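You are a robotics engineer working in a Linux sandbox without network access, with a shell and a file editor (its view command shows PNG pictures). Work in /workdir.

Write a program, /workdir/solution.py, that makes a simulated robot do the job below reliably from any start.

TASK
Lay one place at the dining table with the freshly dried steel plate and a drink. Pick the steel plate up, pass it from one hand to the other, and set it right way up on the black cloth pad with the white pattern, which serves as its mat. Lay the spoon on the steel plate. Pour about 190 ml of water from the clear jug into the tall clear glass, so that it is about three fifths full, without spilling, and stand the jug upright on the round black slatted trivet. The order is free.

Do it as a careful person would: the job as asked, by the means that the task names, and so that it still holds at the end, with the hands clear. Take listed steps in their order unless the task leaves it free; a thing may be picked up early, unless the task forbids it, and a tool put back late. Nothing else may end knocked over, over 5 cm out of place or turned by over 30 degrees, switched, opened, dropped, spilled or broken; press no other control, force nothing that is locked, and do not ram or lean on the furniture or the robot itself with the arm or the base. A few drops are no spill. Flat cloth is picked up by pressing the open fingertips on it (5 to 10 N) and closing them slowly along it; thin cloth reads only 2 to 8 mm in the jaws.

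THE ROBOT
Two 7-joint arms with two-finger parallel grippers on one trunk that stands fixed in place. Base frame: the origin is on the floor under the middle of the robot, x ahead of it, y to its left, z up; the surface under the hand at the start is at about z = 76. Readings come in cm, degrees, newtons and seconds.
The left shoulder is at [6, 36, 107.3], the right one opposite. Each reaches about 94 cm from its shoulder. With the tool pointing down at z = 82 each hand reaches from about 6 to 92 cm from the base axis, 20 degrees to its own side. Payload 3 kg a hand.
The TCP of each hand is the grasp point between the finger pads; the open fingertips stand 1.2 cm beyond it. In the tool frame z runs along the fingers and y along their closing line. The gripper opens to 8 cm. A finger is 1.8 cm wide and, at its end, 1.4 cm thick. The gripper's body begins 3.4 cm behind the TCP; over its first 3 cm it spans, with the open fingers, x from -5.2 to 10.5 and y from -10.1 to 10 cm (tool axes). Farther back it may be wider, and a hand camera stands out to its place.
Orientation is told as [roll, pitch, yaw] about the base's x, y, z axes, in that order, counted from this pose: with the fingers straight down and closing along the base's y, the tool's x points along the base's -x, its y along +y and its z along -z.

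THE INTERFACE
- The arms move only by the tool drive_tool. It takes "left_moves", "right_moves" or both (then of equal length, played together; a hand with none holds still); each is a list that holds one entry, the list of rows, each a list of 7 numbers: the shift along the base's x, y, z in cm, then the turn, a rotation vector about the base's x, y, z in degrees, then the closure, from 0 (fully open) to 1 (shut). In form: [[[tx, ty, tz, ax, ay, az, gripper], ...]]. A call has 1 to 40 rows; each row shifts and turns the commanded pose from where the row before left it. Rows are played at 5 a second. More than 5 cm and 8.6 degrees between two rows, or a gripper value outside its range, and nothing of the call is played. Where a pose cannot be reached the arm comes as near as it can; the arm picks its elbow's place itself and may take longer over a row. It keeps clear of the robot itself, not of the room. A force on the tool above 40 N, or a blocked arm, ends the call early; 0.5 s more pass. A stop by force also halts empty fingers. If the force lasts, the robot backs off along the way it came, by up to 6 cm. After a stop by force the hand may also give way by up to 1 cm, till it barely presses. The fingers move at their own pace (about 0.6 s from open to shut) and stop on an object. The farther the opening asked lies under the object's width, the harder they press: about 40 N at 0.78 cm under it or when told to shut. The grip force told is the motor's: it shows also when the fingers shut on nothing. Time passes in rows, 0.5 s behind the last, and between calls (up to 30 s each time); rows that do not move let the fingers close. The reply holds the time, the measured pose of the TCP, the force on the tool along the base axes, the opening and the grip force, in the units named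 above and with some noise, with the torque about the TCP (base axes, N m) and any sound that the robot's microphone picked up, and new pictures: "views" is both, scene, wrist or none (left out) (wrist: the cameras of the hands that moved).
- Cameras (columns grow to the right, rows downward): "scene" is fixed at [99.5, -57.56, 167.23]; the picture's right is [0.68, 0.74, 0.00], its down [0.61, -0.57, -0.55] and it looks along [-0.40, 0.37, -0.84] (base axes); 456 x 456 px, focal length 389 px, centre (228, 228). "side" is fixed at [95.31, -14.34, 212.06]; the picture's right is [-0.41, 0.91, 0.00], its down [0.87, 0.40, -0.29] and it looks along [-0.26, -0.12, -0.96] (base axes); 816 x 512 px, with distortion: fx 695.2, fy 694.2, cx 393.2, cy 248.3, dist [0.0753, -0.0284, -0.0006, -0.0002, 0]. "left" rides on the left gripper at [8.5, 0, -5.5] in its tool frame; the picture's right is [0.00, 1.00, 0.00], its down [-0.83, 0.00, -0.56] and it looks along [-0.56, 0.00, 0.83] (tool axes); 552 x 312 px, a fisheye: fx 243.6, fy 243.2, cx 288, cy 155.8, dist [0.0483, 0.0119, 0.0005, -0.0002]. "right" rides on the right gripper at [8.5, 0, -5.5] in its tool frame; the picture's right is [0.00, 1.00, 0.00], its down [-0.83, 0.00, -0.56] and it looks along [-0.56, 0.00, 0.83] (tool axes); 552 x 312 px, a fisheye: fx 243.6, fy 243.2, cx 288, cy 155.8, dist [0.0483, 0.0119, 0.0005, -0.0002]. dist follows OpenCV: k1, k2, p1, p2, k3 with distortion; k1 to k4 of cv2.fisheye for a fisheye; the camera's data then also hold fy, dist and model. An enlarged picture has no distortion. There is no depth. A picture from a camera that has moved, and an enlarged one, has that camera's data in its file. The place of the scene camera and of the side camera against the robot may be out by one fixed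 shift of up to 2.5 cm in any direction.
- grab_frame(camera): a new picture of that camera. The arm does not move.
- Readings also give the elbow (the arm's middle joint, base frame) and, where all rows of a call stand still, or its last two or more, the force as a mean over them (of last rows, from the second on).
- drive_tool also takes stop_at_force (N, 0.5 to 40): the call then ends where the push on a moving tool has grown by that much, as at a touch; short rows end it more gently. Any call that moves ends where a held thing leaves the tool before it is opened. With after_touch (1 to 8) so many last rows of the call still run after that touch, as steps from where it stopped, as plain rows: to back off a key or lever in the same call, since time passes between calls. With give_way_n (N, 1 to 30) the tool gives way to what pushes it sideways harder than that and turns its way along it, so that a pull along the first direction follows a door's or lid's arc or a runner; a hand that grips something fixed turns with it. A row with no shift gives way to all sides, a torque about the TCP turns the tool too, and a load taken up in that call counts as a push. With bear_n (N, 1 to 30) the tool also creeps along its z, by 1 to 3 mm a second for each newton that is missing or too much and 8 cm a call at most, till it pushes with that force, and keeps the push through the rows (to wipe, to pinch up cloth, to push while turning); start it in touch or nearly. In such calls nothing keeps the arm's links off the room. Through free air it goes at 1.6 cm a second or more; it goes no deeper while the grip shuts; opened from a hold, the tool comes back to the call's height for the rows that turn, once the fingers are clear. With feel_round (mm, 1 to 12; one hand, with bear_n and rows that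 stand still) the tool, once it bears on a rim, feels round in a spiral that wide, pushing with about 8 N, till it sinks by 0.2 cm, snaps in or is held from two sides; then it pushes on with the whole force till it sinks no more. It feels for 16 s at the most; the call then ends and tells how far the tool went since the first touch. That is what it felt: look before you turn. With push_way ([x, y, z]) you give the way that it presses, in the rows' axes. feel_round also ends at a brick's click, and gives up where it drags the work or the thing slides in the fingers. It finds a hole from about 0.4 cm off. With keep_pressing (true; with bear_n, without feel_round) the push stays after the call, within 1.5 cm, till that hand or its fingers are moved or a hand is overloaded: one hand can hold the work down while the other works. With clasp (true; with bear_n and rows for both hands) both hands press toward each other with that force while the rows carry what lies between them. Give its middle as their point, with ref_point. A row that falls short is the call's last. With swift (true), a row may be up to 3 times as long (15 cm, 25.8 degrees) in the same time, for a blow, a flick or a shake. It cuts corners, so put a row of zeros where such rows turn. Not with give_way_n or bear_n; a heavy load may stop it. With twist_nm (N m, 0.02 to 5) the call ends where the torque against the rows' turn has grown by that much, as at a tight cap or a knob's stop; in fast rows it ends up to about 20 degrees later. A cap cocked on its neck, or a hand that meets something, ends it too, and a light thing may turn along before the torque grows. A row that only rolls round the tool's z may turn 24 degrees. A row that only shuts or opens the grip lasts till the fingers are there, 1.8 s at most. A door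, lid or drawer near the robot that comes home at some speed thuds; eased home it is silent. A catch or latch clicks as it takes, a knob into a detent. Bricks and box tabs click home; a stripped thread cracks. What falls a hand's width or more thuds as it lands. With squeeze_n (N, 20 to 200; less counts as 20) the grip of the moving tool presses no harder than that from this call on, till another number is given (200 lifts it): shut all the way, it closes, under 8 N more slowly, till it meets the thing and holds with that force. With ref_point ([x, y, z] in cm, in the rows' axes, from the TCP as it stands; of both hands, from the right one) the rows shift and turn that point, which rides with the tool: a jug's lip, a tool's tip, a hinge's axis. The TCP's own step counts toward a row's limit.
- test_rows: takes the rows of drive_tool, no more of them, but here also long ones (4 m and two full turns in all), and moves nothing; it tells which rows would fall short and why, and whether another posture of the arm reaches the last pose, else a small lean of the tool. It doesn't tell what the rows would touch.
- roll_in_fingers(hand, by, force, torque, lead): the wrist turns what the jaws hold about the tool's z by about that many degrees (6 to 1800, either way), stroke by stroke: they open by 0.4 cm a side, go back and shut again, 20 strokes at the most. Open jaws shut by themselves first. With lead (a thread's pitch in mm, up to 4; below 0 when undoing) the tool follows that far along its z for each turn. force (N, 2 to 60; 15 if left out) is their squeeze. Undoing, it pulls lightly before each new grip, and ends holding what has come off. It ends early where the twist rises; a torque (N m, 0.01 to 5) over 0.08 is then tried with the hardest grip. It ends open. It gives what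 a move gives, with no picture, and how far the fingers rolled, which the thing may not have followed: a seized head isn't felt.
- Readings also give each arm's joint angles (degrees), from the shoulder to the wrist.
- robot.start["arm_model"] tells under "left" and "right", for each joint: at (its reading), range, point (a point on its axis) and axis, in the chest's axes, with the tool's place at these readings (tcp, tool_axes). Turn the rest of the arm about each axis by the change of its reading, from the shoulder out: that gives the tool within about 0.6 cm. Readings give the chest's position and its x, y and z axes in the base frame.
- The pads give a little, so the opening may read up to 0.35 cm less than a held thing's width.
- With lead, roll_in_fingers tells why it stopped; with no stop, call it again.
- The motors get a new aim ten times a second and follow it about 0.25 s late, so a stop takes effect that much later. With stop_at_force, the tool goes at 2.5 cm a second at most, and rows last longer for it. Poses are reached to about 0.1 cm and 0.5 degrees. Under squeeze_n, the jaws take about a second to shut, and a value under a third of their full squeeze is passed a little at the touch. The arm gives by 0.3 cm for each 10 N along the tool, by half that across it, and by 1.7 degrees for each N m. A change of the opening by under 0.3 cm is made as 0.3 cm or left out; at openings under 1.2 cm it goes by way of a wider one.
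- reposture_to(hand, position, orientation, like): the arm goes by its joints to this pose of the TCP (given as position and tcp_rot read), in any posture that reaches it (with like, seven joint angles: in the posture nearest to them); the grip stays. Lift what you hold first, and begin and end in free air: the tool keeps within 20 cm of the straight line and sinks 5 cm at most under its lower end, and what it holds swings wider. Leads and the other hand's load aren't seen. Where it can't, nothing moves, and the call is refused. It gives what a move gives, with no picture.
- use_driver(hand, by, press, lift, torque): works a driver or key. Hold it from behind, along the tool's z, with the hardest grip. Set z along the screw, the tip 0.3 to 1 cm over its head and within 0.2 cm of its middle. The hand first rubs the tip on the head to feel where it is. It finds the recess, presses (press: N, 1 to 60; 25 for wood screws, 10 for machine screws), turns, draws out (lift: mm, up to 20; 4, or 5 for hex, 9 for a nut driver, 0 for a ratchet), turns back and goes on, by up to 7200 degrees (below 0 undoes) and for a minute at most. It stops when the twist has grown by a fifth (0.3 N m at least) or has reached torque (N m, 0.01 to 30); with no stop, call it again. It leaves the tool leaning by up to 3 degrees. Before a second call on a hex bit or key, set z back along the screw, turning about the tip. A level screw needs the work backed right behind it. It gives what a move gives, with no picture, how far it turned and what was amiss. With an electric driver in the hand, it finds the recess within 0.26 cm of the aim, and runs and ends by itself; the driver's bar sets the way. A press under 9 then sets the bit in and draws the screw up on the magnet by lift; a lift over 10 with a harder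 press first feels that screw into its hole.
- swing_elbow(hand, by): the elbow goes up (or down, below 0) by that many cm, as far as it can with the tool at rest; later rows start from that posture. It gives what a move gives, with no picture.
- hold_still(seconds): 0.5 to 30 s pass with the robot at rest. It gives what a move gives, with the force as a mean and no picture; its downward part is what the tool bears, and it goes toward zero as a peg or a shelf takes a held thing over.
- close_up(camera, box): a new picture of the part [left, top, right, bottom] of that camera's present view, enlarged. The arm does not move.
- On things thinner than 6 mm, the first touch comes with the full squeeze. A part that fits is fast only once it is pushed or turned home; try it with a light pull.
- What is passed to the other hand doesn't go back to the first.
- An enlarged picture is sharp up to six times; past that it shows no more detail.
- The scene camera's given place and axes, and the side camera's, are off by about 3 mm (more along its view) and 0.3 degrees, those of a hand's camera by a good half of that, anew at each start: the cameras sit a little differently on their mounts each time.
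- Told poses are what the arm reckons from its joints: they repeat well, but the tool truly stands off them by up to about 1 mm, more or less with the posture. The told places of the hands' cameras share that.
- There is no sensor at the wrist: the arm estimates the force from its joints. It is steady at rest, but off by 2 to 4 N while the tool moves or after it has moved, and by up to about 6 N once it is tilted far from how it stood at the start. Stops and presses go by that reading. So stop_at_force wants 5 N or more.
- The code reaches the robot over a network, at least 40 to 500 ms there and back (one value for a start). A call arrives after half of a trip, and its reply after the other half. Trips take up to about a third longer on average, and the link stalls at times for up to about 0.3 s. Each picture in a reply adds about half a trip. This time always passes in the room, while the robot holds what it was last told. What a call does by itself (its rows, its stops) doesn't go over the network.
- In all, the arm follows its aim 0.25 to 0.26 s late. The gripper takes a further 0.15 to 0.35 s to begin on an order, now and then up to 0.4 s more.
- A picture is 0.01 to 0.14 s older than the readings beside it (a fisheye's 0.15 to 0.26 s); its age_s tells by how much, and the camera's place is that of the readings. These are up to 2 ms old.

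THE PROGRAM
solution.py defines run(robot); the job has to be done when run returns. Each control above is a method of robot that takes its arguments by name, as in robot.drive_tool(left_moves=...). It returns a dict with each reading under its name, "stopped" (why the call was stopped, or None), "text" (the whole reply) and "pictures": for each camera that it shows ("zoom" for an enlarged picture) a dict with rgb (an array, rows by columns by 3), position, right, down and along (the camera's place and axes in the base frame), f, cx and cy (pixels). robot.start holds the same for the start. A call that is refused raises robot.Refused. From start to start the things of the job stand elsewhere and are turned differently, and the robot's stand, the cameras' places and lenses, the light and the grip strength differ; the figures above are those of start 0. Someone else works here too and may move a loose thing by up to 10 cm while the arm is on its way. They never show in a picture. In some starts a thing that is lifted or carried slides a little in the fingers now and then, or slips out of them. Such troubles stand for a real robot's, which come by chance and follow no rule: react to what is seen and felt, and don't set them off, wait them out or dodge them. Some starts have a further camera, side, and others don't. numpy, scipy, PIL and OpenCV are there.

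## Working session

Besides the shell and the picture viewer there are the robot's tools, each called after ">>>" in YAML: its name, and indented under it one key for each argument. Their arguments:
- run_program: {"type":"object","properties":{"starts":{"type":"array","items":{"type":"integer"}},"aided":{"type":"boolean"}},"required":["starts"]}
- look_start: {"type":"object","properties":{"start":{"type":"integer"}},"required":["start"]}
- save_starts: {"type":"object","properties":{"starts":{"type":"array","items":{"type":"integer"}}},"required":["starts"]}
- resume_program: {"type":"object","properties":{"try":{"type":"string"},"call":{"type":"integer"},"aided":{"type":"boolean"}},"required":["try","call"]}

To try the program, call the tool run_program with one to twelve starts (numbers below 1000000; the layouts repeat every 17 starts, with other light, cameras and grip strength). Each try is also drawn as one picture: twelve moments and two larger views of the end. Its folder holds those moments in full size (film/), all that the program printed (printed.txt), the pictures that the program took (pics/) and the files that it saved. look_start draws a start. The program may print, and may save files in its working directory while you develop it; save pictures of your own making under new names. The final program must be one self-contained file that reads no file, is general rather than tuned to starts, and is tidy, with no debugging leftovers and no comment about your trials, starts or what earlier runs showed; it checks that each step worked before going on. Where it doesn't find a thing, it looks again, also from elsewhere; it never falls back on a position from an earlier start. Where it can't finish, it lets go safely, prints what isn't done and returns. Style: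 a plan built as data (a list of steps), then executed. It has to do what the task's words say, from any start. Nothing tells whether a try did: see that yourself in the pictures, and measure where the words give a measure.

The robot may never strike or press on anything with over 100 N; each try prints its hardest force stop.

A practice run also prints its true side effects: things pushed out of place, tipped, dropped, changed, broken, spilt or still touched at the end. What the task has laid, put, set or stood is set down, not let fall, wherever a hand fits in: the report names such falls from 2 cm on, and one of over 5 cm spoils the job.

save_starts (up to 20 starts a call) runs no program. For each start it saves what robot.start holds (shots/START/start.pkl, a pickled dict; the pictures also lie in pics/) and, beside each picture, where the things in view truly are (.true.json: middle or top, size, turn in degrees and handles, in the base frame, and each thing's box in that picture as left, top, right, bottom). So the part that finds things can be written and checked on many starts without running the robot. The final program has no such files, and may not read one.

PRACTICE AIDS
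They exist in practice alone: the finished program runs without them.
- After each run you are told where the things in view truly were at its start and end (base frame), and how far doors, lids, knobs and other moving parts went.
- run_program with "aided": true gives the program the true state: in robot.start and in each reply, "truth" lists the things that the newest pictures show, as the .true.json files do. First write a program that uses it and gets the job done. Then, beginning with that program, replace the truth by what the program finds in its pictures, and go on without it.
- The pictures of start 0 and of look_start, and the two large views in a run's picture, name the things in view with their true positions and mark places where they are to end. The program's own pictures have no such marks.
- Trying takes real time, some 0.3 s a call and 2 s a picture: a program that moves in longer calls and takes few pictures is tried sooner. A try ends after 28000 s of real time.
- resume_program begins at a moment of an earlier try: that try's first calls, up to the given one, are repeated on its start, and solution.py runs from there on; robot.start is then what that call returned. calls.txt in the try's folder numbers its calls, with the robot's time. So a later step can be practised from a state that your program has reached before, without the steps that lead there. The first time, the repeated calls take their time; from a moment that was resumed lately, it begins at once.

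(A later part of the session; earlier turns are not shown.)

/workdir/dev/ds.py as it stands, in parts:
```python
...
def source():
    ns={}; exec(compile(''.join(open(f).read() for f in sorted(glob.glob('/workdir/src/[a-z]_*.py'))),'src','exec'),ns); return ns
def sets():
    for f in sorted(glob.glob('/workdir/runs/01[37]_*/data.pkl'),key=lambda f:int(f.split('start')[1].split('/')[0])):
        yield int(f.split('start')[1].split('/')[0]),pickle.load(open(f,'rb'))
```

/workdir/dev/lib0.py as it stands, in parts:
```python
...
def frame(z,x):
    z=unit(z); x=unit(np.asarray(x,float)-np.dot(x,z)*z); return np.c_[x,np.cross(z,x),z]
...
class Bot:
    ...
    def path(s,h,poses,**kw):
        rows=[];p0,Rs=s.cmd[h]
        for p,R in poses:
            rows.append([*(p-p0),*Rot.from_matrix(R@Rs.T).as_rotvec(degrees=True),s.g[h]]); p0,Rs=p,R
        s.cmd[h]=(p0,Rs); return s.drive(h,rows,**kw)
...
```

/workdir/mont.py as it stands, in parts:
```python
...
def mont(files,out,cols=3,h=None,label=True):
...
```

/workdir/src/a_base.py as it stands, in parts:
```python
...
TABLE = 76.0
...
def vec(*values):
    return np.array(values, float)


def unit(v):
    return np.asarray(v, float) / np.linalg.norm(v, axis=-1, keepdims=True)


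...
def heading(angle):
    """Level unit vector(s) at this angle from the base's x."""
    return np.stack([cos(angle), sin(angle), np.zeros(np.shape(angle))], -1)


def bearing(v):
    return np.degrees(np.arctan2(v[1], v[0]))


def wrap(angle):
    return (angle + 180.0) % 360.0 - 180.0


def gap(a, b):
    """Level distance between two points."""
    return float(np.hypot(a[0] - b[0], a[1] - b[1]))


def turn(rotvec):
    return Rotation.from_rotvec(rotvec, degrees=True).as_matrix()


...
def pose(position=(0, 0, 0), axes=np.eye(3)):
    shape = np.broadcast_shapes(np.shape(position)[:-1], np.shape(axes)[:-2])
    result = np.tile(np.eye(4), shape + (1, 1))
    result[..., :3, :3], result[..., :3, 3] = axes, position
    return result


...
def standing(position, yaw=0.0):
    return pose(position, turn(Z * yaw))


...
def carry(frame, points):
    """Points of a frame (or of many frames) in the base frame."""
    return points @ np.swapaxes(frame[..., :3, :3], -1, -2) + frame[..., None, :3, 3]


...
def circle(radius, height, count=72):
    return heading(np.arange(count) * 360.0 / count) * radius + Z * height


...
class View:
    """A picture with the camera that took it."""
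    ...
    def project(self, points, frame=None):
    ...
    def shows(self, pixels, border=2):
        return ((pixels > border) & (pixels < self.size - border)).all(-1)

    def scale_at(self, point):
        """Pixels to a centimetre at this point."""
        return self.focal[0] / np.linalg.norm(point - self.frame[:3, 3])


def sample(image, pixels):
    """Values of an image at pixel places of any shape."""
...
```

View /tmp/v/a.png

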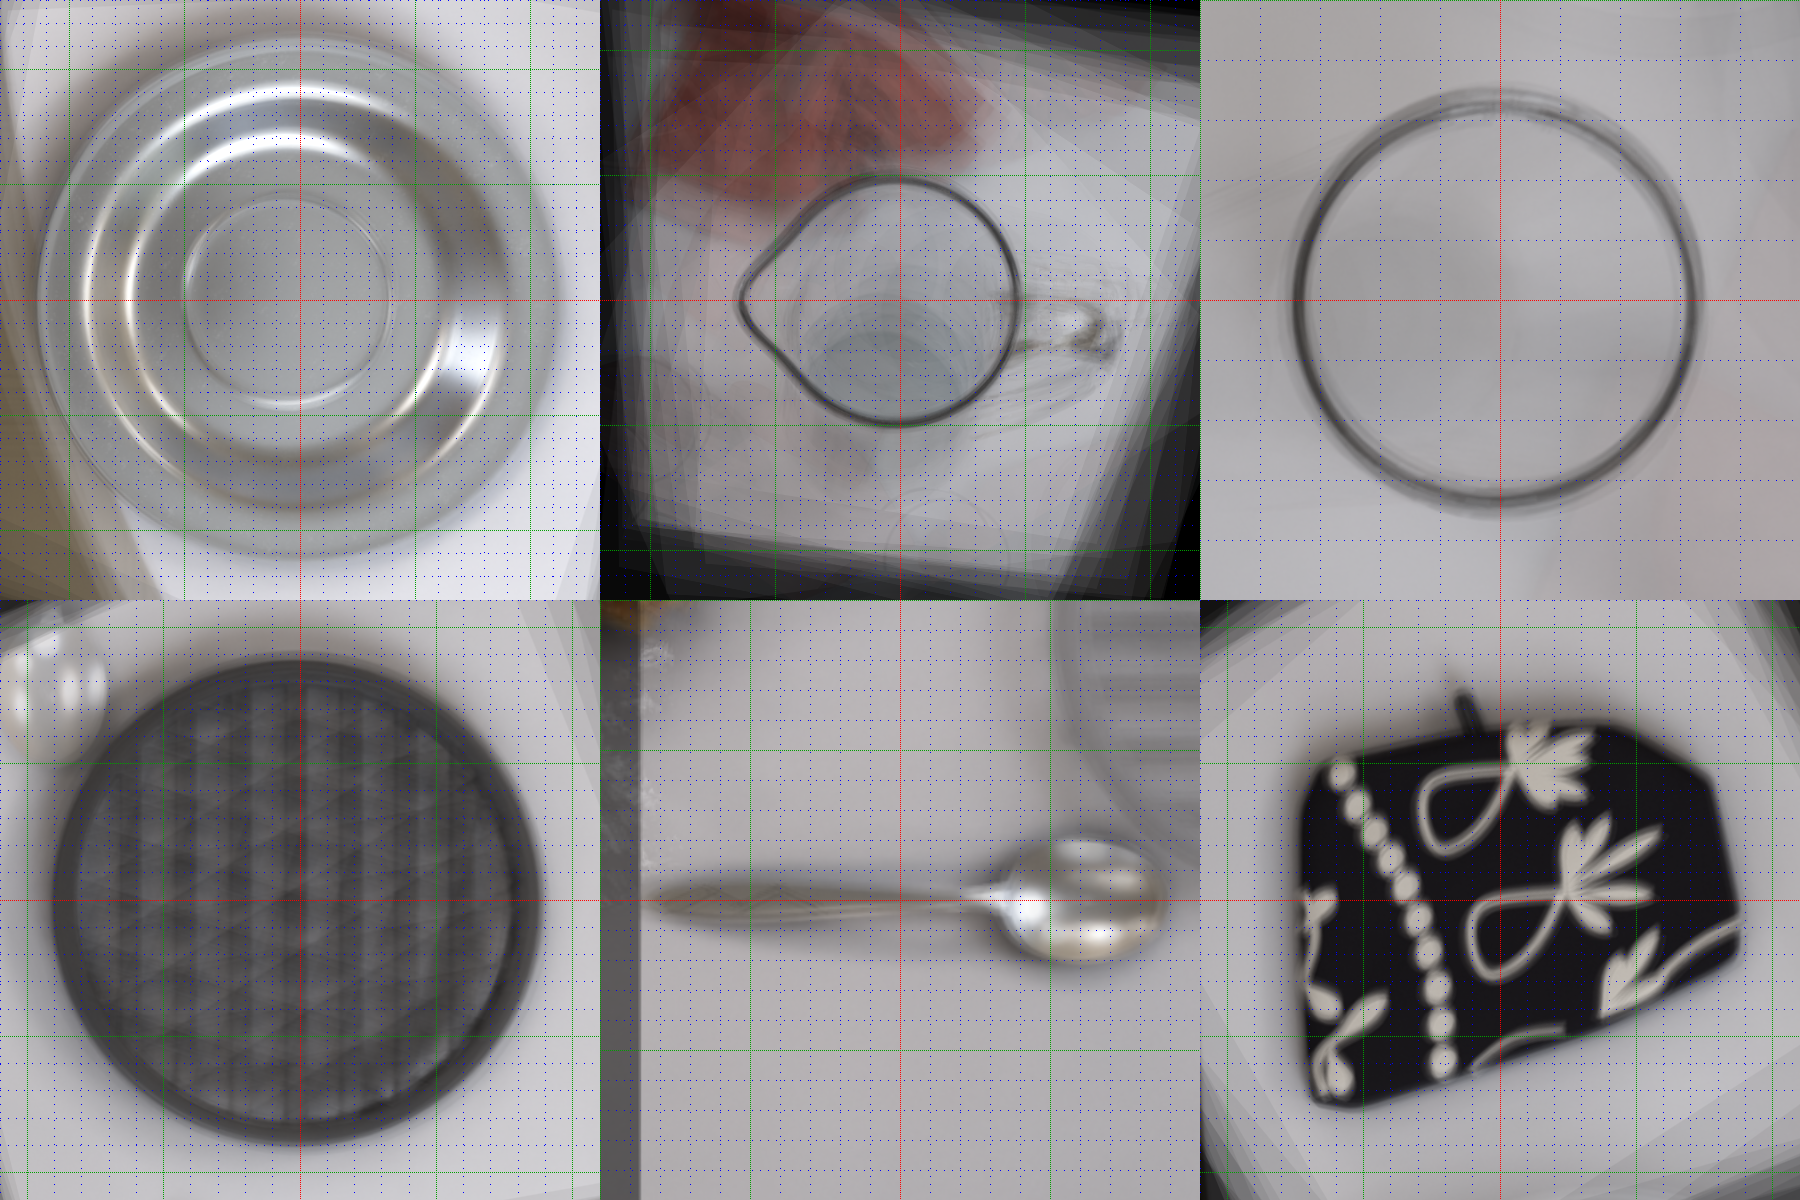

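```bash
cd /workdir; cat > src/c_see.py <<'E'
# -------------------------------------------------------------------- seeing

def outline(corners, count):
    """Evenly spaced (point, tangent) pairs along a closed polygon."""
    corners = np.vstack([corners, corners[:1]])
    along = np.r_[0, np.cumsum(np.linalg.norm(np.diff(corners, axis=0), axis=1))]
    places = (np.arange(count)[:, None] + vec(0.5, 0.3, 0.7)) * along[-1] / count
    points = np.stack([np.interp(places, along, column) for column in corners.T], -1)
    return np.stack([points[:, 0], unit(points[:, 2] - points[:, 1])], 1)


def rings(*sizes):
    return np.vstack([outline(circle(radius, height, 180), count) for radius, height, count in sizes])


def jug_rim():
    angles = np.arange(0.0, 360.0, 2.0)
    radii = np.interp(np.abs(angles - 180), [0, 3, 8, 20, 35, 50, 90, 180], [6.35, 6.3, 6.05, 5.5, 5.1, 4.98, 4.9, 4.75])
    return outline(heading(angles) * radii[:, None] + Z * 21.0, 90)


def spoon_outline():
    half = np.array([(8.75, 0, 1.0), (8.4, 0.95, 1.0), (7.5, 1.7, 1.0), (6.1, 2.05, 1.0), (4.7, 1.8, 1.0), (3.6, 1.05, 1.1),
                     (3.0, 0.4, 1.2), (1.5, 0.27, 1.5), (-2.0, 0.5, 1.3), (-5.0, 0.72, 0.8), (-7.3, 0.5, 0.4), (-8.7, 0, 0.2)])
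    return outline(np.vstack([half, half[-2:0:-1] * vec(1, -1, 1)]), 90)


def pad_outline():
    return outline(np.array([(-7.3, 3.5), (-6.7, 5.1), (0, 6.4), (4, 6.4), (7.7, 4.4), (8.8, -1), (8.6, -2.2), (3, -5),
                             (-5.5, -7.6), (-6.9, -7.3), (-7.3, -3)]) @ np.eye(2, 3) + Z * 0.8, 90)


# edges: what shows of the thing, in a frame that stands under its middle; level: height of its main edges;
# turns: how many directions to try; dark: whether it is black; radius, top: the room it takes;
# sure: the match from which a close look counts as having found it.
Shape = namedtuple('Shape', 'edges level turns dark radius top sure')
SHAPES = {
    'plate': Shape(rings((11.38, 2.6, 90), (9.1, 2.3, 40), (6.9, 0.4, 30), (4.45, 0.4, 30)), 2.5, 1, False, 11.5, 2.7, 0.3),
    'trivet': Shape(rings((8.9, 1.6, 90)), 1.6, 1, True, 9.0, 1.8, 0.35),
    'pad': Shape(pad_outline(), 0.8, 60, True, 8.5, 1.9, 0.35),
    'jug': Shape(jug_rim(), 21.0, 24, False, 6.4, 21.0, 0.5),
    'glass': Shape(rings((3.29, 12.5, 60)), 12.5, 1, False, 3.4, 12.5, 0.5),
    'spoon': Shape(spoon_outline(), 1.0, 72, False, 0.0, 1.7, 0.3),
}

CELL = 0.25                                   # the map of the table top
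MAP_X, MAP_Y = np.arange(15.0, 115.0, CELL), np.arange(-85.0, 45.0, CELL)


def edge_field(rgb, floor):
    """Each pixel's edge direction as a doubled angle; length 1 at a clear edge, 0 where there is none."""
    grey = cv2.GaussianBlur(np.log(rgb.astype(np.float32).mean(2) + 20), (0, 0), 1.0)
    down, across = np.gradient(grey)
    power = across ** 2 + down ** 2
    return np.dstack([across ** 2 - down ** 2, 2 * across * down]) / (power + 4 * np.median(power) + floor ** 2)[..., None]


def doubled(tangents):
    """The edge field's value on an edge with these tangents."""
    across, down = tangents[..., 0], tangents[..., 1]
    return -np.stack([across ** 2 - down ** 2, 2 * across * down], -1) / (across ** 2 + down ** 2 + 1e-12)[..., None]


def from_above(view, height):
    """The picture laid onto the map at that height, the table made white, and the cells that it covers."""
    cells = np.dstack([*np.meshgrid(MAP_X, MAP_Y), np.full((len(MAP_Y), len(MAP_X)), height)])
    pixels = view.project(cells)
    rays = unit(cells - view.frame[:3, 3])
    covered = view.shows(pixels, 5) & (rays[..., 2] < -0.4) & (rays @ view.frame[:3, 2] > 0.5)
    blur = max(0.3, 0.4 * CELL * view.scale_at(cells[covered].mean(0))) if covered.any() else 1.0
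    rgb = sample(cv2.GaussianBlur(view.rgb, (0, 0), blur), pixels).astype(np.float32)
    if covered.sum() < 200:
        return rgb, np.zeros_like(covered)
    grey = rgb.mean(2)
    low, high = np.percentile(grey[covered], [65, 90])
    return rgb * 200 / (rgb[covered & (grey >= low) & (grey <= high)].mean(0) + 1), covered


def candidates(name, views, count=3, near=None, within=0.0, base=TABLE):
    """The likeliest places of a thing on the table, best first, as (match, frame)."""
    shape = SHAPES[name]
    field, dark, coloured, cover = 0, 0, 0, 0
    for view in views:
        rgb, covered = from_above(view, base + shape.level)
        field = field + edge_field(rgb, 0.015) * covered[..., None]
        dark = dark + (rgb.mean(2) < 105) * covered
        coloured = coloured + (np.ptp(rgb, axis=2) > 0.3 * rgb.max(2) + 8) * covered
        cover = cover + covered
    cover = np.maximum(cover, 1 if len(views) == 1 else 1.5).astype(np.float32)
    field = cv2.GaussianBlur((field / cover[..., None]).astype(np.float32), (0, 0), 1.0)
    edges = shape.edges[np.abs(shape.edges[:, 0, 2] - shape.level) < 1.0]
    reach = int(np.linalg.norm(edges[:, 0, :2], axis=1).max() / CELL) + 2
    matches = []
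    for yaw in np.arange(shape.turns) * 360.0 / shape.turns:
        points, tangents = (edges @ turn(Z * yaw).T).transpose(1, 0, 2)
        kernel = np.zeros((2 * reach + 1, 2 * reach + 1, 2), np.float32)
        columns, rows = np.round(points[:, :2] / CELL).astype(int).T + reach
        np.add.at(kernel, (rows, columns), doubled(tangents) / len(points))
        matches.append(sum(cv2.filter2D(field[..., c], -1, kernel[..., c], borderType=cv2.BORDER_CONSTANT) for c in (0, 1)))
    match, yaws = np.max(matches, 0), np.argmax(matches, 0) * 360.0 / shape.turns
    dark, coloured = (cv2.blur((part / cover).astype(np.float32), (reach, reach)) for part in (dark, coloured))
    match *= (np.clip(dark / 0.45, 0, 1) if shape.dark else 1 - 0.7 * dark) * (1 - 0.8 * coloured)
    x, y = np.meshgrid(MAP_X, MAP_Y)
    if near is not None:
        match[np.hypot(x - near[0], y - near[1]) > within] = -1
    found = []
    for _ in range(count):
        best = np.unravel_index(match.argmax(), match.shape)
        found.append((float(match[best]), standing((x[best], y[best], base), yaws[best])))
        match[np.hypot(x - x[best], y - y[best]) < 5] = -1
    return found


def match_edges(edges, frames, view, field):
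    """How well the edges, placed by each of the frames, lie on the picture's edges (0 to 1)."""
    pixels = view.project(carry(frames, edges[:, 0]))
    tangents = view.project(carry(frames, edges[:, 0] + 0.1 * edges[:, 1])) - pixels
    shown = view.shows(pixels)
    agreement = (sample(field, pixels) * doubled(tangents)).sum(-1) * shown
    return agreement.sum(-1) / np.maximum(shown.sum(-1), 0.6 * len(edges))


def refine(edges, frame, views, spread, blurs=(0.25, 0.1), pivot=(0, 0, 0)):
    """Move the frame till the edges fit the pictures best. Gives (frame, match in each picture).

    spread: how far it may be off along and about its own x, y and z; it turns about the pivot.
    """
    random = np.random.default_rng(0)
    spread = np.array(spread, float)
    fields = [edge_field(view.rgb, 0.015) for view in views]
    middle = carry(frame, edges[:, 0]).mean(0)

    def moved(changes):
        return frame @ pose(pivot) @ pose(changes[:, :3], turn(changes[:, 3:])) @ pose(-np.array(pivot))

    mean, scatter = np.zeros(6), np.eye(6)
    for blur in blurs:
        blurred = [cv2.GaussianBlur(field, (0, 0), max(0.8, blur * view.scale_at(middle))) for view, field in zip(views, fields)]
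        for _ in range(5):
            draws = np.vstack([mean, random.multivariate_normal(mean, scatter, 100 * np.count_nonzero(spread))])
            total = sum(match_edges(edges, moved(draws * spread), *pair) for pair in zip(views, blurred))
            best = draws[np.argsort(-total)[:len(draws) // 12]]
            scatter = (best - mean).T @ (best - mean) / len(best) + 1e-5 * np.eye(6)
            mean = best.mean(0)
        scatter = 2 * scatter + 0.003 * np.eye(6)
    result = moved(mean[None] * spread)
    return result[0], [float(match_edges(edges, result, *pair)[0]) for pair in zip(views, blurred)]


def measure(name, view, near, within, base=TABLE):
    """Find a thing on the table in a close picture: (match, frame)."""
    shape = SHAPES[name]
    rough = candidates(name, [view], 1, near, within, base)[0][1]
    frame, (match,) = refine(shape.edges, rough, [view], (0.3, 0.3, 0, 0, 0, 200.0 / shape.turns if shape.turns > 1 else 0))
    return match, frame


def clutter(views):
    """Coloured things on the table (food, cloth) as upright cylinders to keep clear of."""
    white, coloured, cover = 0, 0, 0
    for view in views:
        rgb, covered = from_above(view, TABLE + 1)
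        colour = np.ptp(rgb, axis=2) > 0.25 * rgb.max(2) + 8
        white = white + (~colour & (rgb.mean(2) > 130) & covered)
        coloured, cover = coloured + (colour & covered), cover + covered
    table = cv2.morphologyEx((white > 0.6 * cover).astype(np.uint8), cv2.MORPH_OPEN, np.ones((13, 13)))
    if not table.any():
        return []
    table = cv2.fillConvexPoly(np.zeros_like(table), cv2.convexHull(cv2.findNonZero(table)), 1)
    taken = cv2.erode(table, np.ones((13, 13))) & (coloured > 0.6 * cover)
    rows, columns = np.nonzero(cv2.morphologyEx(taken, cv2.MORPH_OPEN, np.ones((3, 3))))
    squares = np.unique(np.round(np.c_[MAP_X[columns], MAP_Y[rows]] / 4), axis=0) * 4
    return [(x, y, 3.0, TABLE + 7.5) for x, y in squares]


E
cat > dev/t_see.py <<'E'
import sys,time; sys.path.insert(0,'dev'); from ds import *; from mont import mont
globals().update(source())
N={'plate':'steel plate','trivet':'trivet','pad':'pot holder','jug':'water jug','glass':'tall glass','spoon':'spoon'}
def tf(T,n):
    o=T[N[n]]; yaw=o.get('yaw',0); return vec(*o['centre'][:2],76)-(2.2*heading(yaw) if n=='jug' else 0),yaw
if __name__=='__main__':
  for n,d in sets():
    T=d[-1][2]; views=[View(p) for t,p,_,_ in d if t.startswith('survey_')]; t0=time.time(); s='%2d '%n
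    for name in N:
        c=candidates(name,views,2); P,yaw=tf(T,name)
        s+='%s %.2f/%.2f e%.1f%s| '%(name[:3],c[0][0],c[1][0],gap(c[0][1][:3,3],P),' y%d'%wrap(bearing(c[0][1][:3,0])-yaw) if name in('jug','spoon') else '')
    print(s,len(clutter(views)),'%.1fs'%(time.time()-t0))
E
python dev/t_see.py
```

```text
 0 pla 0.66/0.34 e0.4| tri 0.67/0.42 e0.5| pad 0.64/0.52 e0.4| jug 0.44/0.39 e38.1 y150| gla 0.40/0.24 e0.3| spo 0.52/0.38 e0.8 y0|  110 4.7s
 1 pla 0.68/0.32 e0.4| tri 0.78/0.49 e0.6| pad 0.63/0.48 e0.5| jug 0.47/0.33 e37.5 y150| gla 0.40/0.29 e0.2| spo 0.55/0.40 e0.6 y0|  94 4.8s
 2 pla 0.69/0.32 e0.0| tri 0.81/0.49 e0.4| pad 0.62/0.50 e0.3| jug 0.51/0.48 e0.5 y5| gla 0.45/0.23 e0.5| spo 0.48/0.45 e86.8 y105|  103 4.9s
 3 pla 0.69/0.36 e0.3| tri 0.84/0.44 e0.2| pad 0.63/0.55 e0.3| jug 0.53/0.45 e0.3 y0| gla 0.58/0.27 e0.4| spo 0.50/0.43 e0.0 y0|  109 4.9s
 4 pla 0.67/0.32 e0.2| tri 0.84/0.47 e0.3| pad 0.66/0.60 e0.3| jug 0.49/0.42 e0.5 y-7| gla 0.65/0.24 e0.2| spo 0.56/0.43 e0.0 y0|  99 4.9s
 5 pla 0.69/0.36 e0.1| tri 0.77/0.48 e0.3| pad 0.61/0.50 e0.3| jug 0.46/0.41 e0.3 y0| gla 0.29/0.22 e0.4| spo 0.53/0.49 e0.2 y0|  109 5.1s
 6 pla 0.75/0.37 e0.0| tri 0.76/0.46 e0.0| pad 0.65/0.53 e0.1| jug 0.51/0.44 e0.3 y4| gla 0.55/0.27 e0.4| spo 0.53/0.42 e0.2 y0|  112 4.7s
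 7 pla 0.70/0.37 e0.3| tri 0.78/0.48 e0.5| pad 0.68/0.52 e0.3| jug 0.49/0.47 e0.5 y0| gla 0.46/0.25 e0.3| spo 0.50/0.42 e0.4 y0|  113 4.7s
 8 pla 0.67/0.31 e0.5| tri 0.78/0.49 e0.6| pad 0.62/0.50 e0.3| jug 0.49/0.40 e0.1 y1| gla 0.53/0.29 e0.5| spo 0.56/0.40 e0.2 y0|  111 4.4s
 9 pla 0.71/0.37 e0.0| tri 0.78/0.49 e0.4| pad 0.66/0.49 e0.3| jug 0.48/0.41 e38.4 y150| gla 0.25/0.23 e0.6| spo 0.49/0.43 e0.0 y0|  108 4.5s
10 pla 0.66/0.38 e0.2| tri 0.72/0.51 e0.3| pad 0.64/0.50 e0.1| jug 0.40/0.39 e38.0 y-120| gla 0.67/0.24 e0.5| spo 0.57/0.42 e0.4 y0|  113 4.7s
11 pla 0.69/0.34 e0.2| tri 0.76/0.50 e0.1| pad 0.64/0.52 e0.3| jug 0.47/0.43 e0.3 y0| gla 0.54/0.32 e0.5| spo 0.58/0.39 e0.2 y0|  98 4.8s
12 pla 0.70/0.28 e0.6| tri 0.83/0.46 e0.5| pad 0.67/0.56 e0.3| jug 0.46/0.46 e36.7 y150| gla 0.57/0.27 e0.3| spo 0.50/0.40 e0.4 y0|  107 4.9s
13 pla 0.69/0.32 e0.0| tri 0.77/0.50 e0.4| pad 0.65/0.49 e0.3| jug 0.42/0.41 e38.1 y150| gla 0.54/0.28 e0.4| spo 0.56/0.43 e0.2 y0|  103 4.8s
14 pla 0.72/0.35 e0.2| tri 0.80/0.51 e0.4| pad 0.65/0.55 e0.4| jug 0.49/0.45 e0.3 y0| gla 0.32/0.24 e0.6| spo 0.56/0.48 e0.6 y0|  112 4.8s
15 pla 0.74/0.35 e0.2| tri 0.79/0.48 e0.4| pad 0.65/0.52 e0.4| jug 0.46/0.41 e38.7 y150| gla 0.54/0.25 e0.5| spo 0.52/0.49 e87.2 y-59|  108 4.8s
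16 pla 0.66/0.33 e0.1| tri 0.86/0.46 e0.4| pad 0.65/0.50 e0.3| jug 0.40/0.38 e35.8 y135| gla 0.39/0.25 e0.3| spo 0.48/0.47 e86.8 y105|  106 4.8s
23 pla 0.70/0.35 e0.4| tri 0.81/0.46 e0.3| pad 0.66/0.52 e0.3| jug 0.50/0.40 e0.2 y4| gla 0.58/0.27 e0.8| spo 0.52/0.40 e0.4 y0|  120 4.8s
25 pla 0.66/0.33 e0.1| tri 0.80/0.48 e0.2| pad 0.64/0.52 e0.1| jug 0.49/0.40 e0.9 y166| gla 0.57/0.29 e0.4| spo 0.56/0.44 e0.2 y0|  113 4.7s
```

```bash
cd /workdir; python - <<'E'
import sys; sys.path.insert(0,'dev'); from t_see import *
D=dict(sets()); out=[]
for n,name in[(0,'jug'),(9,'glass'),(2,'spoon')]:
    d=D[n]; views=[View(p) for t,p,_,_ in d if t.startswith('survey_')]
    c=candidates(name,views,3); print([(round(m,2),f[:2,3]) for m,f in c])
    for v in views:
        im=v.rgb.copy()
        for k,(m,f) in enumerate(c):
            for u in v.project(carry(f,SHAPES[name].edges[::2,0])): cv2.circle(im,tuple(int(x) for x in u),0,[(255,0,0),(0,200,0),(0,0,255)][k],-1)
        out.append(im)
mont(out,'/tmp/v/a.png',4,280)
E
```

```text
[(0.44, array([ 48.75, -25.75])), (0.39, array([ 37.5 , -64.75])), (0.38, array([ 77.75, -50.25]))]
[(0.25, array([ 86.25, -30.5 ])), (0.23, array([ 38.25, -79.5 ])), (0.22, array([ 30.25, -79.25]))]
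[(0.48, array([108.5 , -74.75])), (0.45, array([70.25,  3.75])), (0.41, array([67.25, -1.25]))]
```

View /tmp/v/a.png

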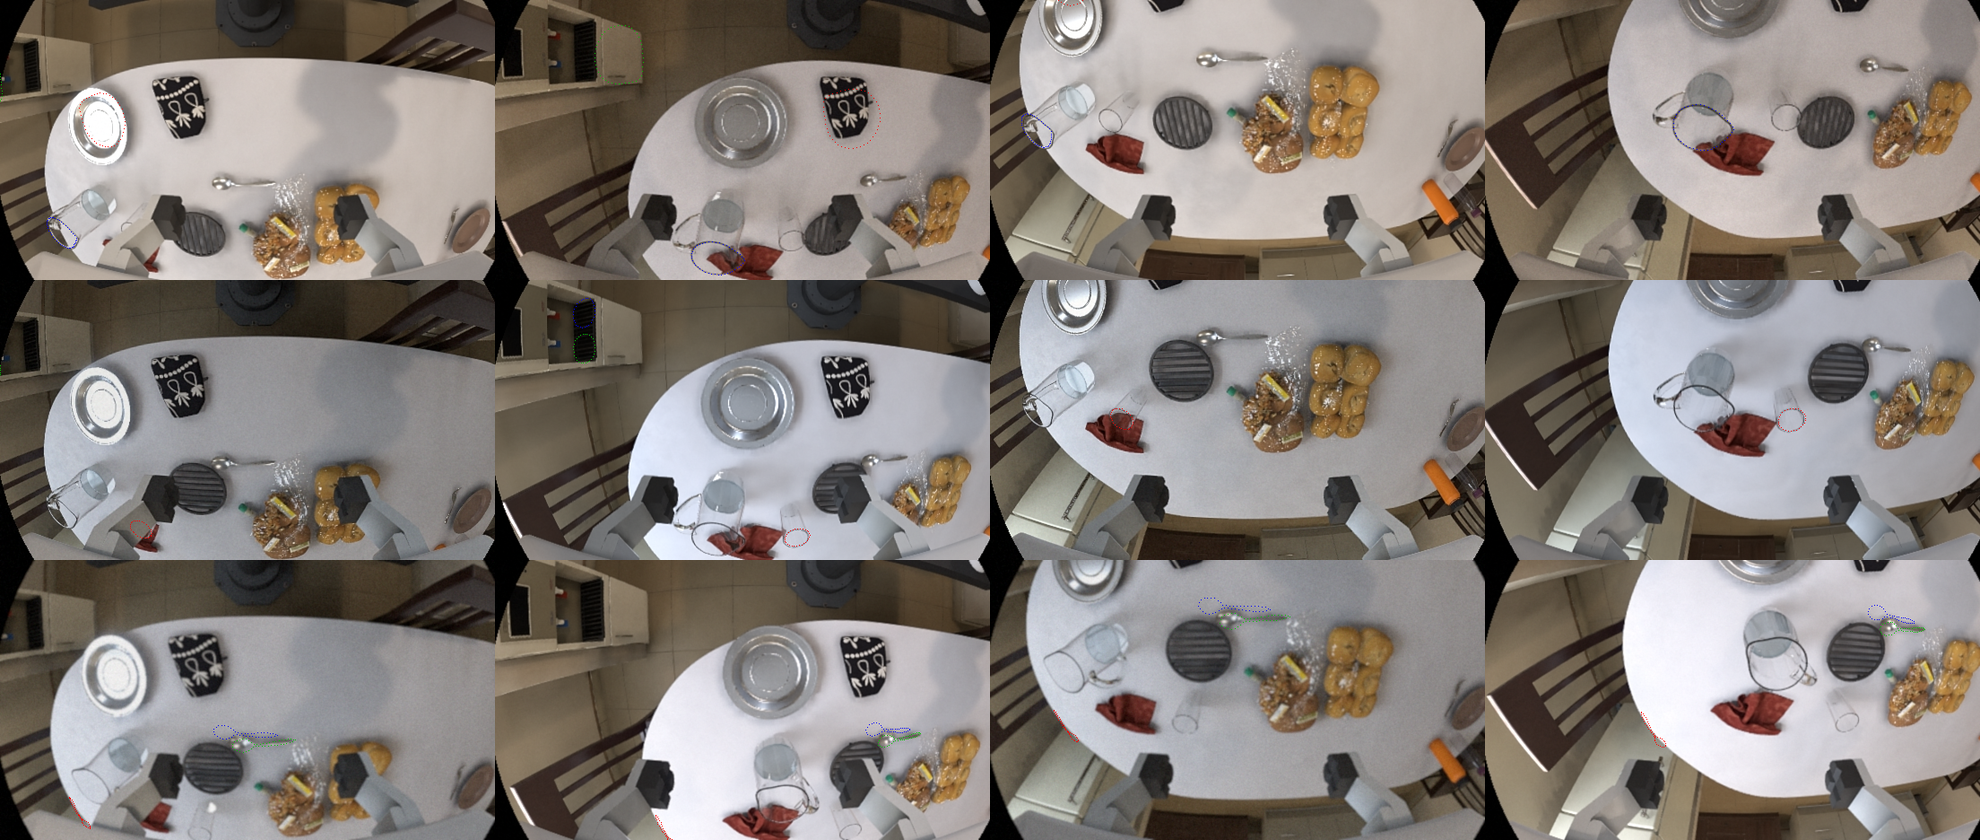

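```bash
cd /workdir; python - <<'E'
import sys; sys.path.insert(0,'dev'); from t_see import *
D=dict(sets()); out=[]
d=D[2]; views=[View(p) for t,p,_,_ in d if t.startswith('survey_')]
for v in views:
    rgb,c=from_above(v,77); out.append(np.clip(rgb*(.4+.6*c[...,None]),0,255).astype(np.uint8))
for v in views:
    rgb,c=from_above(v,77); f=edge_field(rgb,.015)*c[...,None]; out.append((np.dstack([f,f[...,0]*0])*127+128).astype(np.uint8))
mont(out,'/tmp/v/a.png',4,420)
E
```

```text
(no output)
```

View /tmp/v/a.png

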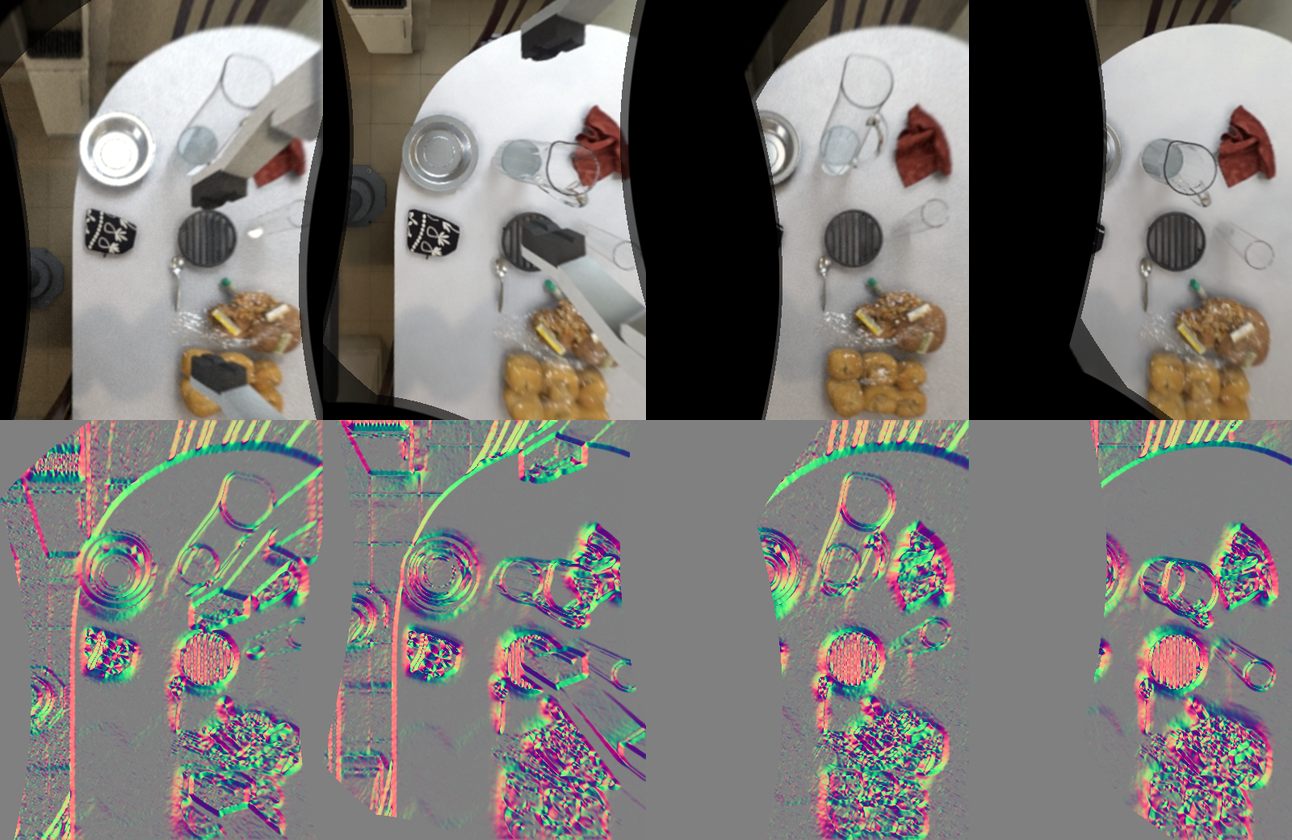

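```bash
cd /workdir; python - <<'E'
p='src/c_see.py'; s=open(p).read()
s=s.replace('''def edge_field(rgb, floor):
    """Each pixel's edge direction as a doubled angle; length 1 at a clear edge, 0 where there is none."""
    grey = cv2.GaussianBlur(np.log(rgb.astype(np.float32).mean(2) + 20), (0, 0), 1.0)
    down, across = np.gradient(grey)
    power = across ** 2 + down ** 2
    return np.dstack([across ** 2 - down ** 2, 2 * across * down]) / (power + 4 * np.median(power) + floor ** 2)[..., None]
''','''def edge_field(rgb):
    """Each pixel's edge direction as a doubled angle; about 1 long at a sharp edge, short at a soft shadow."""
    grey = cv2.GaussianBlur(np.log(rgb.astype(np.float32).mean(2) + 20), (0, 0), 1.0)
    down, across = np.gradient(grey - cv2.GaussianBlur(grey, (0, 0), 3.5))
    power = across ** 2 + down ** 2
    norm = 0.6 * power + 0.8 * cv2.GaussianBlur(power, (0, 0), 3.0) + 4 * np.median(power) + 1e-4
    return np.dstack([across ** 2 - down ** 2, 2 * across * down]) / norm[..., None]
''')
s=s.replace('edge_field(rgb, 0.015)','edge_field(rgb)').replace('edge_field(view.rgb, 0.015)','edge_field(view.rgb)')
s=s.replace("""    covered = view.shows(pixels, 5) & (rays[..., 2] < -0.4) & (rays @ view.frame[:3, 2] > 0.5)
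""","""    covered = view.shows(pixels, 8) & (rays[..., 2] < -0.45) & (rays @ view.frame[:3, 2] > 0.5)
    if view.fisheye:
        covered &= pixels[..., 1] < 0.69 * view.size[1]      # the fingers show below
""")
s=s.replace("def candidates(name, views, count=3, near=None, within=0.0, base=TABLE):","def candidates(name, views, allowed, count=3, base=TABLE):")
s=s.replace("""    x, y = np.meshgrid(MAP_X, MAP_Y)
    if near is not None:
        match[np.hypot(x - near[0], y - near[1]) > within] = -1
""","""    match[~allowed] = -1
""")
s=s.replace("standing((x[best], y[best], base), yaws[best])","standing((MAP_X[best], MAP_Y[best], base), yaws[best])")
s=s.replace("match[np.hypot(x - x[best], y - y[best]) < 5] = -1","match[around(found[-1][1][:3, 3], 5)] = -1")
s=s.replace("MAP_X, MAP_Y = np.arange(15.0, 115.0, CELL), np.arange(-85.0, 45.0, CELL)\n","""MAP_X, MAP_Y = np.meshgrid(np.arange(15.0, 115.0, CELL), np.arange(-85.0, 45.0, CELL))


def around(point, radius):
    return np.hypot(MAP_X - point[0], MAP_Y - point[1]) <= radius
""")
s=s.replace("np.dstack([*np.meshgrid(MAP_X, MAP_Y), np.full((len(MAP_Y), len(MAP_X)), height)])","np.dstack([MAP_X, MAP_Y, np.full(MAP_X.shape, height)])")
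s=s.replace("candidates(name, [view], 1, near, within, base)","candidates(name, [view], around(near, within), 1, base)")
i=s.index('def clutter(views):')
s=s[:i]+'''def table_top(views):
    """The table's cells on the map, and the coloured things on it (food, cloth) as upright cylinders."""
    white, coloured, cover = 0, 0, 0
    for view in views:
        rgb, covered = from_above(view, TABLE + 1)
        colour = np.ptp(rgb, axis=2) > 0.25 * rgb.max(2) + 8
        white = white + (~colour & (rgb.mean(2) > 130) & covered)
        coloured, cover = coloured + (colour & covered), cover + covered
    table = cv2.morphologyEx((white > 0.6 * cover).astype(np.uint8), cv2.MORPH_OPEN, np.ones((13, 13)))
    count, labels, stats, _ = cv2.connectedComponentsWithStats(table)
    if count < 2:
        return np.ones(table.shape, bool), []
    largest = (labels == 1 + stats[1:, cv2.CC_STAT_AREA].argmax()).astype(np.uint8)
    table = cv2.fillConvexPoly(np.zeros_like(table), cv2.convexHull(cv2.findNonZero(largest)), 1)
    table = cv2.erode(table, np.ones((17, 17)))
    taken = cv2.morphologyEx(table & (coloured > 0.6 * cover), cv2.MORPH_OPEN, np.ones((3, 3))) > 0
    squares = np.unique(np.round(np.c_[MAP_X[taken], MAP_Y[taken]] / 4), axis=0) * 4
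    return table > 0, [(x, y, 3.0, TABLE + 7.5) for x, y in squares]


'''
open(p,'w').write(s)
p='dev/t_see.py'; s=open(p).read()
s=s.replace("    for name in N:","    top,cl=table_top(views)\n    for name in N:").replace("candidates(name,views,2)","candidates(name,views,top,2)").replace("len(clutter(views))","len(cl)")
s+='''    s='     '
    for name in N:
      for t,p,_,_ in d:
        if t=='look_'+N[name] or (t=='near_spoon' and name=='spoon'):
            P,yaw=tf(T,name); m,f=measure(name,View(p),P,8); s+='%s %.2f %+.1f%+.1f%s| '%(name[:3],m,*(f[:2,3]-P[:2]),' y%.1f'%wrap(bearing(f[:3,0])-yaw) if name in('jug','spoon') else '')
    print(s)
'''
open(p,'w').write(s)
E
python dev/t_see.py > /tmp/o.txt; grep -v '^     ' /tmp/o.txt; grep '^     ' /tmp/o.txt
```

```text
 0 pla 0.48/0.19 e0.2| tri 0.63/0.19 e0.2| pad 0.45/0.40 e40.9| jug 0.40/0.30 e0.1 y0| gla 0.54/0.25 e0.3| spo 0.40/0.30 e0.8 y0|  113 4.7s
 1 pla 0.53/0.20 e0.4| tri 0.79/0.20 e0.5| pad 0.44/0.43 e0.3| jug 0.36/0.31 e0.8 y-15| gla 0.60/0.21 e0.1| spo 0.43/0.28 e0.4 y0|  95 4.5s
 2 pla 0.57/0.20 e0.0| tri 0.73/0.20 e0.2| pad 0.45/0.40 e33.6| jug 0.58/0.32 e0.5 y5| gla 0.45/0.20 e0.3| spo 0.36/0.29 e0.8 y5|  102 4.8s
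 3 pla 0.54/0.20 e0.0| tri 0.74/0.20 e0.0| pad 0.46/0.43 e0.2| jug 0.51/0.33 e0.3 y0| gla 0.52/0.20 e0.4| spo 0.44/0.30 e0.2 y0|  109 4.8s
 4 pla 0.53/0.19 e0.2| tri 0.77/0.21 e0.4| pad 0.45/0.44 e36.1| jug 0.58/0.30 e0.2 y-7| gla 0.61/0.21 e0.4| spo 0.44/0.31 e0.0 y0|  101 4.7s
 5 pla 0.52/0.21 e0.1| tri 0.73/0.19 e0.4| pad 0.42/0.42 e50.0| jug 0.48/0.29 e0.3 y0| gla 0.62/0.20 e0.3| spo 0.41/0.30 e0.2 y0|  111 4.5s
 6 pla 0.61/0.19 e0.0| tri 0.73/0.20 e0.0| pad 0.48/0.46 e52.3| jug 0.57/0.31 e0.3 y4| gla 0.55/0.22 e0.4| spo 0.43/0.29 e0.2 y0|  118 4.4s
 7 pla 0.56/0.21 e0.2| tri 0.72/0.20 e0.2| pad 0.46/0.46 e33.6| jug 0.49/0.33 e0.3 y0| gla 0.50/0.19 e0.3| spo 0.40/0.29 e0.4 y0|  114 4.5s
 8 pla 0.51/0.21 e0.3| tri 0.79/0.20 e0.2| pad 0.45/0.43 e0.1| jug 0.60/0.29 e0.2 y1| gla 0.54/0.26 e0.5| spo 0.45/0.30 e0.2 y0|  115 4.7s
 9 pla 0.56/0.22 e0.0| tri 0.76/0.20 e0.4| pad 0.47/0.46 e0.1| jug 0.42/0.32 e0.3 y0| gla 0.23/0.19 e15.2| spo 0.41/0.29 e0.0 y0|  112 4.7s
10 pla 0.51/0.22 e0.2| tri 0.71/0.21 e0.2| pad 0.45/0.44 e0.1| jug 0.31/0.31 e37.8 y-120| gla 0.60/0.21 e0.4| spo 0.44/0.30 e0.0 y0|  116 4.7s
11 pla 0.54/0.20 e0.2| tri 0.74/0.21 e0.1| pad 0.46/0.46 e41.6| jug 0.52/0.29 e0.2 y0| gla 0.56/0.25 e0.4| spo 0.46/0.30 e0.2 y0|  96 4.7s
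12 pla 0.55/0.18 e0.2| tri 0.70/0.20 e0.2| pad 0.45/0.45 e33.6| jug 0.48/0.32 e0.5 y0| gla 0.57/0.26 e0.3| spo 0.42/0.30 e0.5 y0|  110 4.6s
13 pla 0.55/0.20 e0.0| tri 0.77/0.21 e0.3| pad 0.46/0.46 e0.2| jug 0.44/0.31 e0.3 y0| gla 0.55/0.30 e0.3| spo 0.44/0.29 e0.0 y0|  103 4.9s
14 pla 0.57/0.20 e0.2| tri 0.77/0.20 e0.4| pad 0.46/0.44 e0.1| jug 0.48/0.32 e0.3 y0| gla 0.46/0.20 e0.4| spo 0.45/0.29 e0.4 y0|  115 4.9s
15 pla 0.59/0.18 e0.5| tri 0.73/0.19 e0.2| pad 0.44/0.42 e0.1| jug 0.43/0.32 e0.4 y0| gla 0.52/0.22 e0.5| spo 0.38/0.28 e0.5 y0|  112 4.5s
16 pla 0.49/0.21 e0.1| tri 0.81/0.21 e0.4| pad 0.46/0.45 e33.0| jug 0.38/0.29 e0.6 y0| gla 0.39/0.28 e0.3| spo 0.42/0.29 e0.5 y0|  104 5.0s
23 pla 0.54/0.19 e0.4| tri 0.80/0.20 e0.3| pad 0.46/0.45 e0.5| jug 0.56/0.30 e0.6 y-10| gla 0.57/0.22 e0.4| spo 0.45/0.30 e0.2 y0|  110 4.9s
25 pla 0.52/0.21 e0.1| tri 0.79/0.20 e0.2| pad 0.45/0.41 e0.1| jug 0.60/0.27 e0.4 y1| gla 0.55/0.23 e0.4| spo 0.46/0.29 e0.2 y0|  117 4.9s
     pla 0.42 -0.1-0.3| tri 0.61 -0.0-0.4| pad 0.52 +0.1-0.3| jug 0.54 -0.2-0.1 y-0.3| gla 0.55 -0.1-0.3| spo 0.44 +0.1-0.1 y-0.1| 
     pla 0.49 -0.4+0.1| tri 0.59 -0.4-0.1| pad 0.51 -0.2-0.1| jug 0.54 -0.4+0.2 y-0.7| gla 0.53 -0.3-0.1| spo 0.36 -0.3-0.3 y-0.0| spo 0.40 +0.1-0.3 y-0.0| 
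     pla 0.43 -0.2+0.1| tri 0.45 -0.3+0.1| pad 0.41 +0.2+0.1| jug 0.55 -0.0+0.1 y0.4| gla 0.53 -0.1+0.1| spo 0.37 -0.1-0.1 y0.1| spo 0.43 +0.0-0.1 y0.3| 
     pla 0.47 -0.3+0.1| tri 0.50 -0.2-0.3| pad 0.52 -0.0-0.2| jug 0.58 -0.4-0.0 y-1.7| gla 0.56 -0.2-0.2| spo 0.39 +0.2-0.1 y-0.2| spo 0.37 +0.2-0.2 y-0.1| 
     pla 0.50 -0.1+0.1| tri 0.54 -0.1+0.0| pad 0.47 +0.1+0.1| jug 0.52 +0.2+0.0 y-0.6| gla 0.50 -0.1+0.0| spo 0.41 +0.1+0.1 y-0.1| spo 0.45 -0.1-0.1 y0.1| 
     pla 0.42 -0.2+0.2| tri 0.47 -0.3+0.3| pad 0.45 -0.1+0.0| jug 0.54 +0.0+0.2 y-1.0| gla 0.52 -0.1+0.1| spo 0.37 +0.1-0.1 y-0.3| spo 0.42 -0.1-0.3 y0.2| 
     pla 0.49 -0.0-0.0| tri 0.53 -0.0-0.1| pad 0.51 +0.2-0.0| jug 0.56 -0.1+0.0 y-1.0| gla 0.55 -0.0-0.0| spo 0.37 +0.0+0.1 y0.1| 
     pla 0.46 -0.1-0.1| tri 0.59 -0.1-0.1| pad 0.52 -0.0-0.1| jug 0.51 -0.2-0.0 y-0.7| gla 0.50 -0.1-0.0| spo 0.38 -0.1+0.1 y-0.0| spo 0.44 -0.1-0.3 y0.3| 
     pla 0.40 -0.1+0.0| tri 0.45 -0.2+0.1| pad 0.45 -0.0-0.0| jug 0.58 +0.1+0.2 y-0.9| gla 0.54 -0.0+0.1| spo 0.35 -0.2+0.2 y-0.2| 
     pla 0.50 +0.0+0.2| tri 0.50 -0.1+0.2| pad 0.48 +0.1+0.2| jug 0.54 -0.2+0.3 y-2.8| gla 0.50 +0.0+0.2| spo 0.40 -0.1-0.1 y0.2| 
     pla 0.41 -0.1-0.3| tri 0.40 -0.1-0.1| pad 0.39 +0.5-0.1| jug 0.50 +0.2-0.3 y-1.0| gla 0.49 +0.1-0.2| spo 0.37 +0.1+0.2 y-0.2| 
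     pla 0.50 -0.1+0.0| tri 0.55 -0.0-0.1| pad 0.51 +0.2-0.0| jug 0.54 -0.2+0.0 y-1.2| gla 0.54 -0.1-0.1| spo 0.43 -0.1+0.2 y-0.2| spo 0.43 +0.2+0.2 y-0.3| 
     pla 0.47 -0.1-0.0| tri 0.57 -0.1-0.1| pad 0.53 +0.1-0.0| jug 0.52 -0.2+0.1 y-1.4| gla 0.53 -0.1-0.0| spo 0.34 -0.2+0.2 y-0.3| spo 0.41 +0.1+0.1 y-0.3| 
     pla 0.49 -0.0-0.0| tri 0.51 -0.1-0.0| pad 0.50 +0.1-0.0| jug 0.54 -0.2+0.1 y-0.0| gla 0.53 -0.0-0.0| spo 0.38 -0.0+0.2 y-0.3| spo 0.43 +0.1-0.2 y-0.1| 
     pla 0.50 -0.2-0.1| tri 0.57 -0.2-0.1| pad 0.49 +0.1-0.1| jug 0.55 -0.3+0.1 y-0.7| gla 0.54 -0.1-0.1| spo 0.37 -0.2-0.0 y0.2| spo 0.45 -0.2+0.1 y0.4| 
     pla 0.44 -0.1-0.1| tri 0.48 -0.1-0.3| pad 0.49 +0.1-0.2| jug 0.52 -0.2+0.0 y-0.5| gla 0.52 -0.1-0.2| spo 0.37 +0.1-0.2 y0.1| spo 0.41 -0.1-0.3 y-0.1| 
     pla 0.48 -0.2+0.1| tri 0.59 -0.2-0.2| pad 0.54 -0.0-0.0| jug 0.57 -0.2+0.1 y-1.1| gla 0.56 -0.1-0.1| spo 0.35 -0.1-0.2 y0.1| spo 0.37 -0.2-0.1 y0.1| 
     pla 0.48 +0.1+0.2| tri 0.51 +0.1+0.2| pad 0.49 +0.2+0.3| jug 0.54 +0.1+0.3 y-0.3| gla 0.53 +0.1+0.3| spo 0.37 +0.3-0.2 y-0.2| spo 0.44 -0.0+0.3 y0.0| 
     pla 0.44 +0.1+0.1| tri 0.47 +0.0+0.1| pad 0.48 +0.2+0.2| jug 0.53 +0.0+0.2 y-0.4| gla 0.53 +0.1+0.1| spo 0.36 -0.1-0.1 y-0.1| spo 0.41 +0.0-0.2 y0.0| 
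```

```bash
cd /workdir; python - <<'E'
import sys; sys.path.insert(0,'dev'); from t_see import *
from collections import defaultdict
R=defaultdict(list)
for n,d in list(sets())[::3]:
    T=d[-1][2]
    for t,p,_,_ in d:
        if t.startswith('look_'):
            o=[k for k in N if N[k]==t[5:]][0]; v=View(p)
            for name in N:
                P=tf(T,o)[0]+Z*SHAPES[o].level; c=v.frame[:3,3]; P=c+(P-c)*(76+SHAPES[name].level-c[2])/(P[2]-c[2])
                r=candidates(name,[v],around(P,8),1)[0][0]; m,f=measure(name,v,P,8)
                if name==o: R[name,'true'].append((m,r))
                elif gap(f[:3,3],tf(T,name)[0])>2: R[name,o].append((m,r))
for name in N: print(name,'true min',np.min(R[name,'true'],0).round(2),{o:tuple(np.max(R[name,o],0).round(2).tolist()) for o in N if R[name,o]})
E
```

```text
plate true min [0.42 0.57] {'trivet': (0.11, 0.11), 'pad': (0.07, 0.11), 'jug': (0.13, 0.22), 'glass': (0.07, 0.14), 'spoon': (0.03, 0.08)}
trivet true min [0.47 0.74] {'plate': (0.27, 0.15), 'pad': (0.14, 0.25), 'jug': (0.43, 0.09), 'glass': (0.13, 0.12), 'spoon': (0.15, 0.01)}
pad true min [0.48 0.46] {'plate': (0.2, 0.12), 'trivet': (0.31, 0.48), 'jug': (0.23, 0.19), 'glass': (0.16, 0.16), 'spoon': (0.17, 0.14)}
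jug true min [0.52 0.53] {'plate': (0.42, 0.52), 'trivet': (0.31, 0.24), 'pad': (0.17, 0.2), 'glass': (0.14, 0.27), 'spoon': (0.15, 0.21)}
glass true min [0.5 0.5] {'plate': (0.55, 0.38), 'trivet': (0.16, 0.11), 'pad': (0.11, 0.22), 'jug': (0.28, 0.48), 'spoon': (0.11, 0.17)}
spoon true min [0.34 0.43] {'plate': (0.22, 0.29), 'trivet': (0.31, 0.21), 'pad': (0.23, 0.23), 'jug': (0.3, 0.33), 'glass': (0.24, 0.27)}
```

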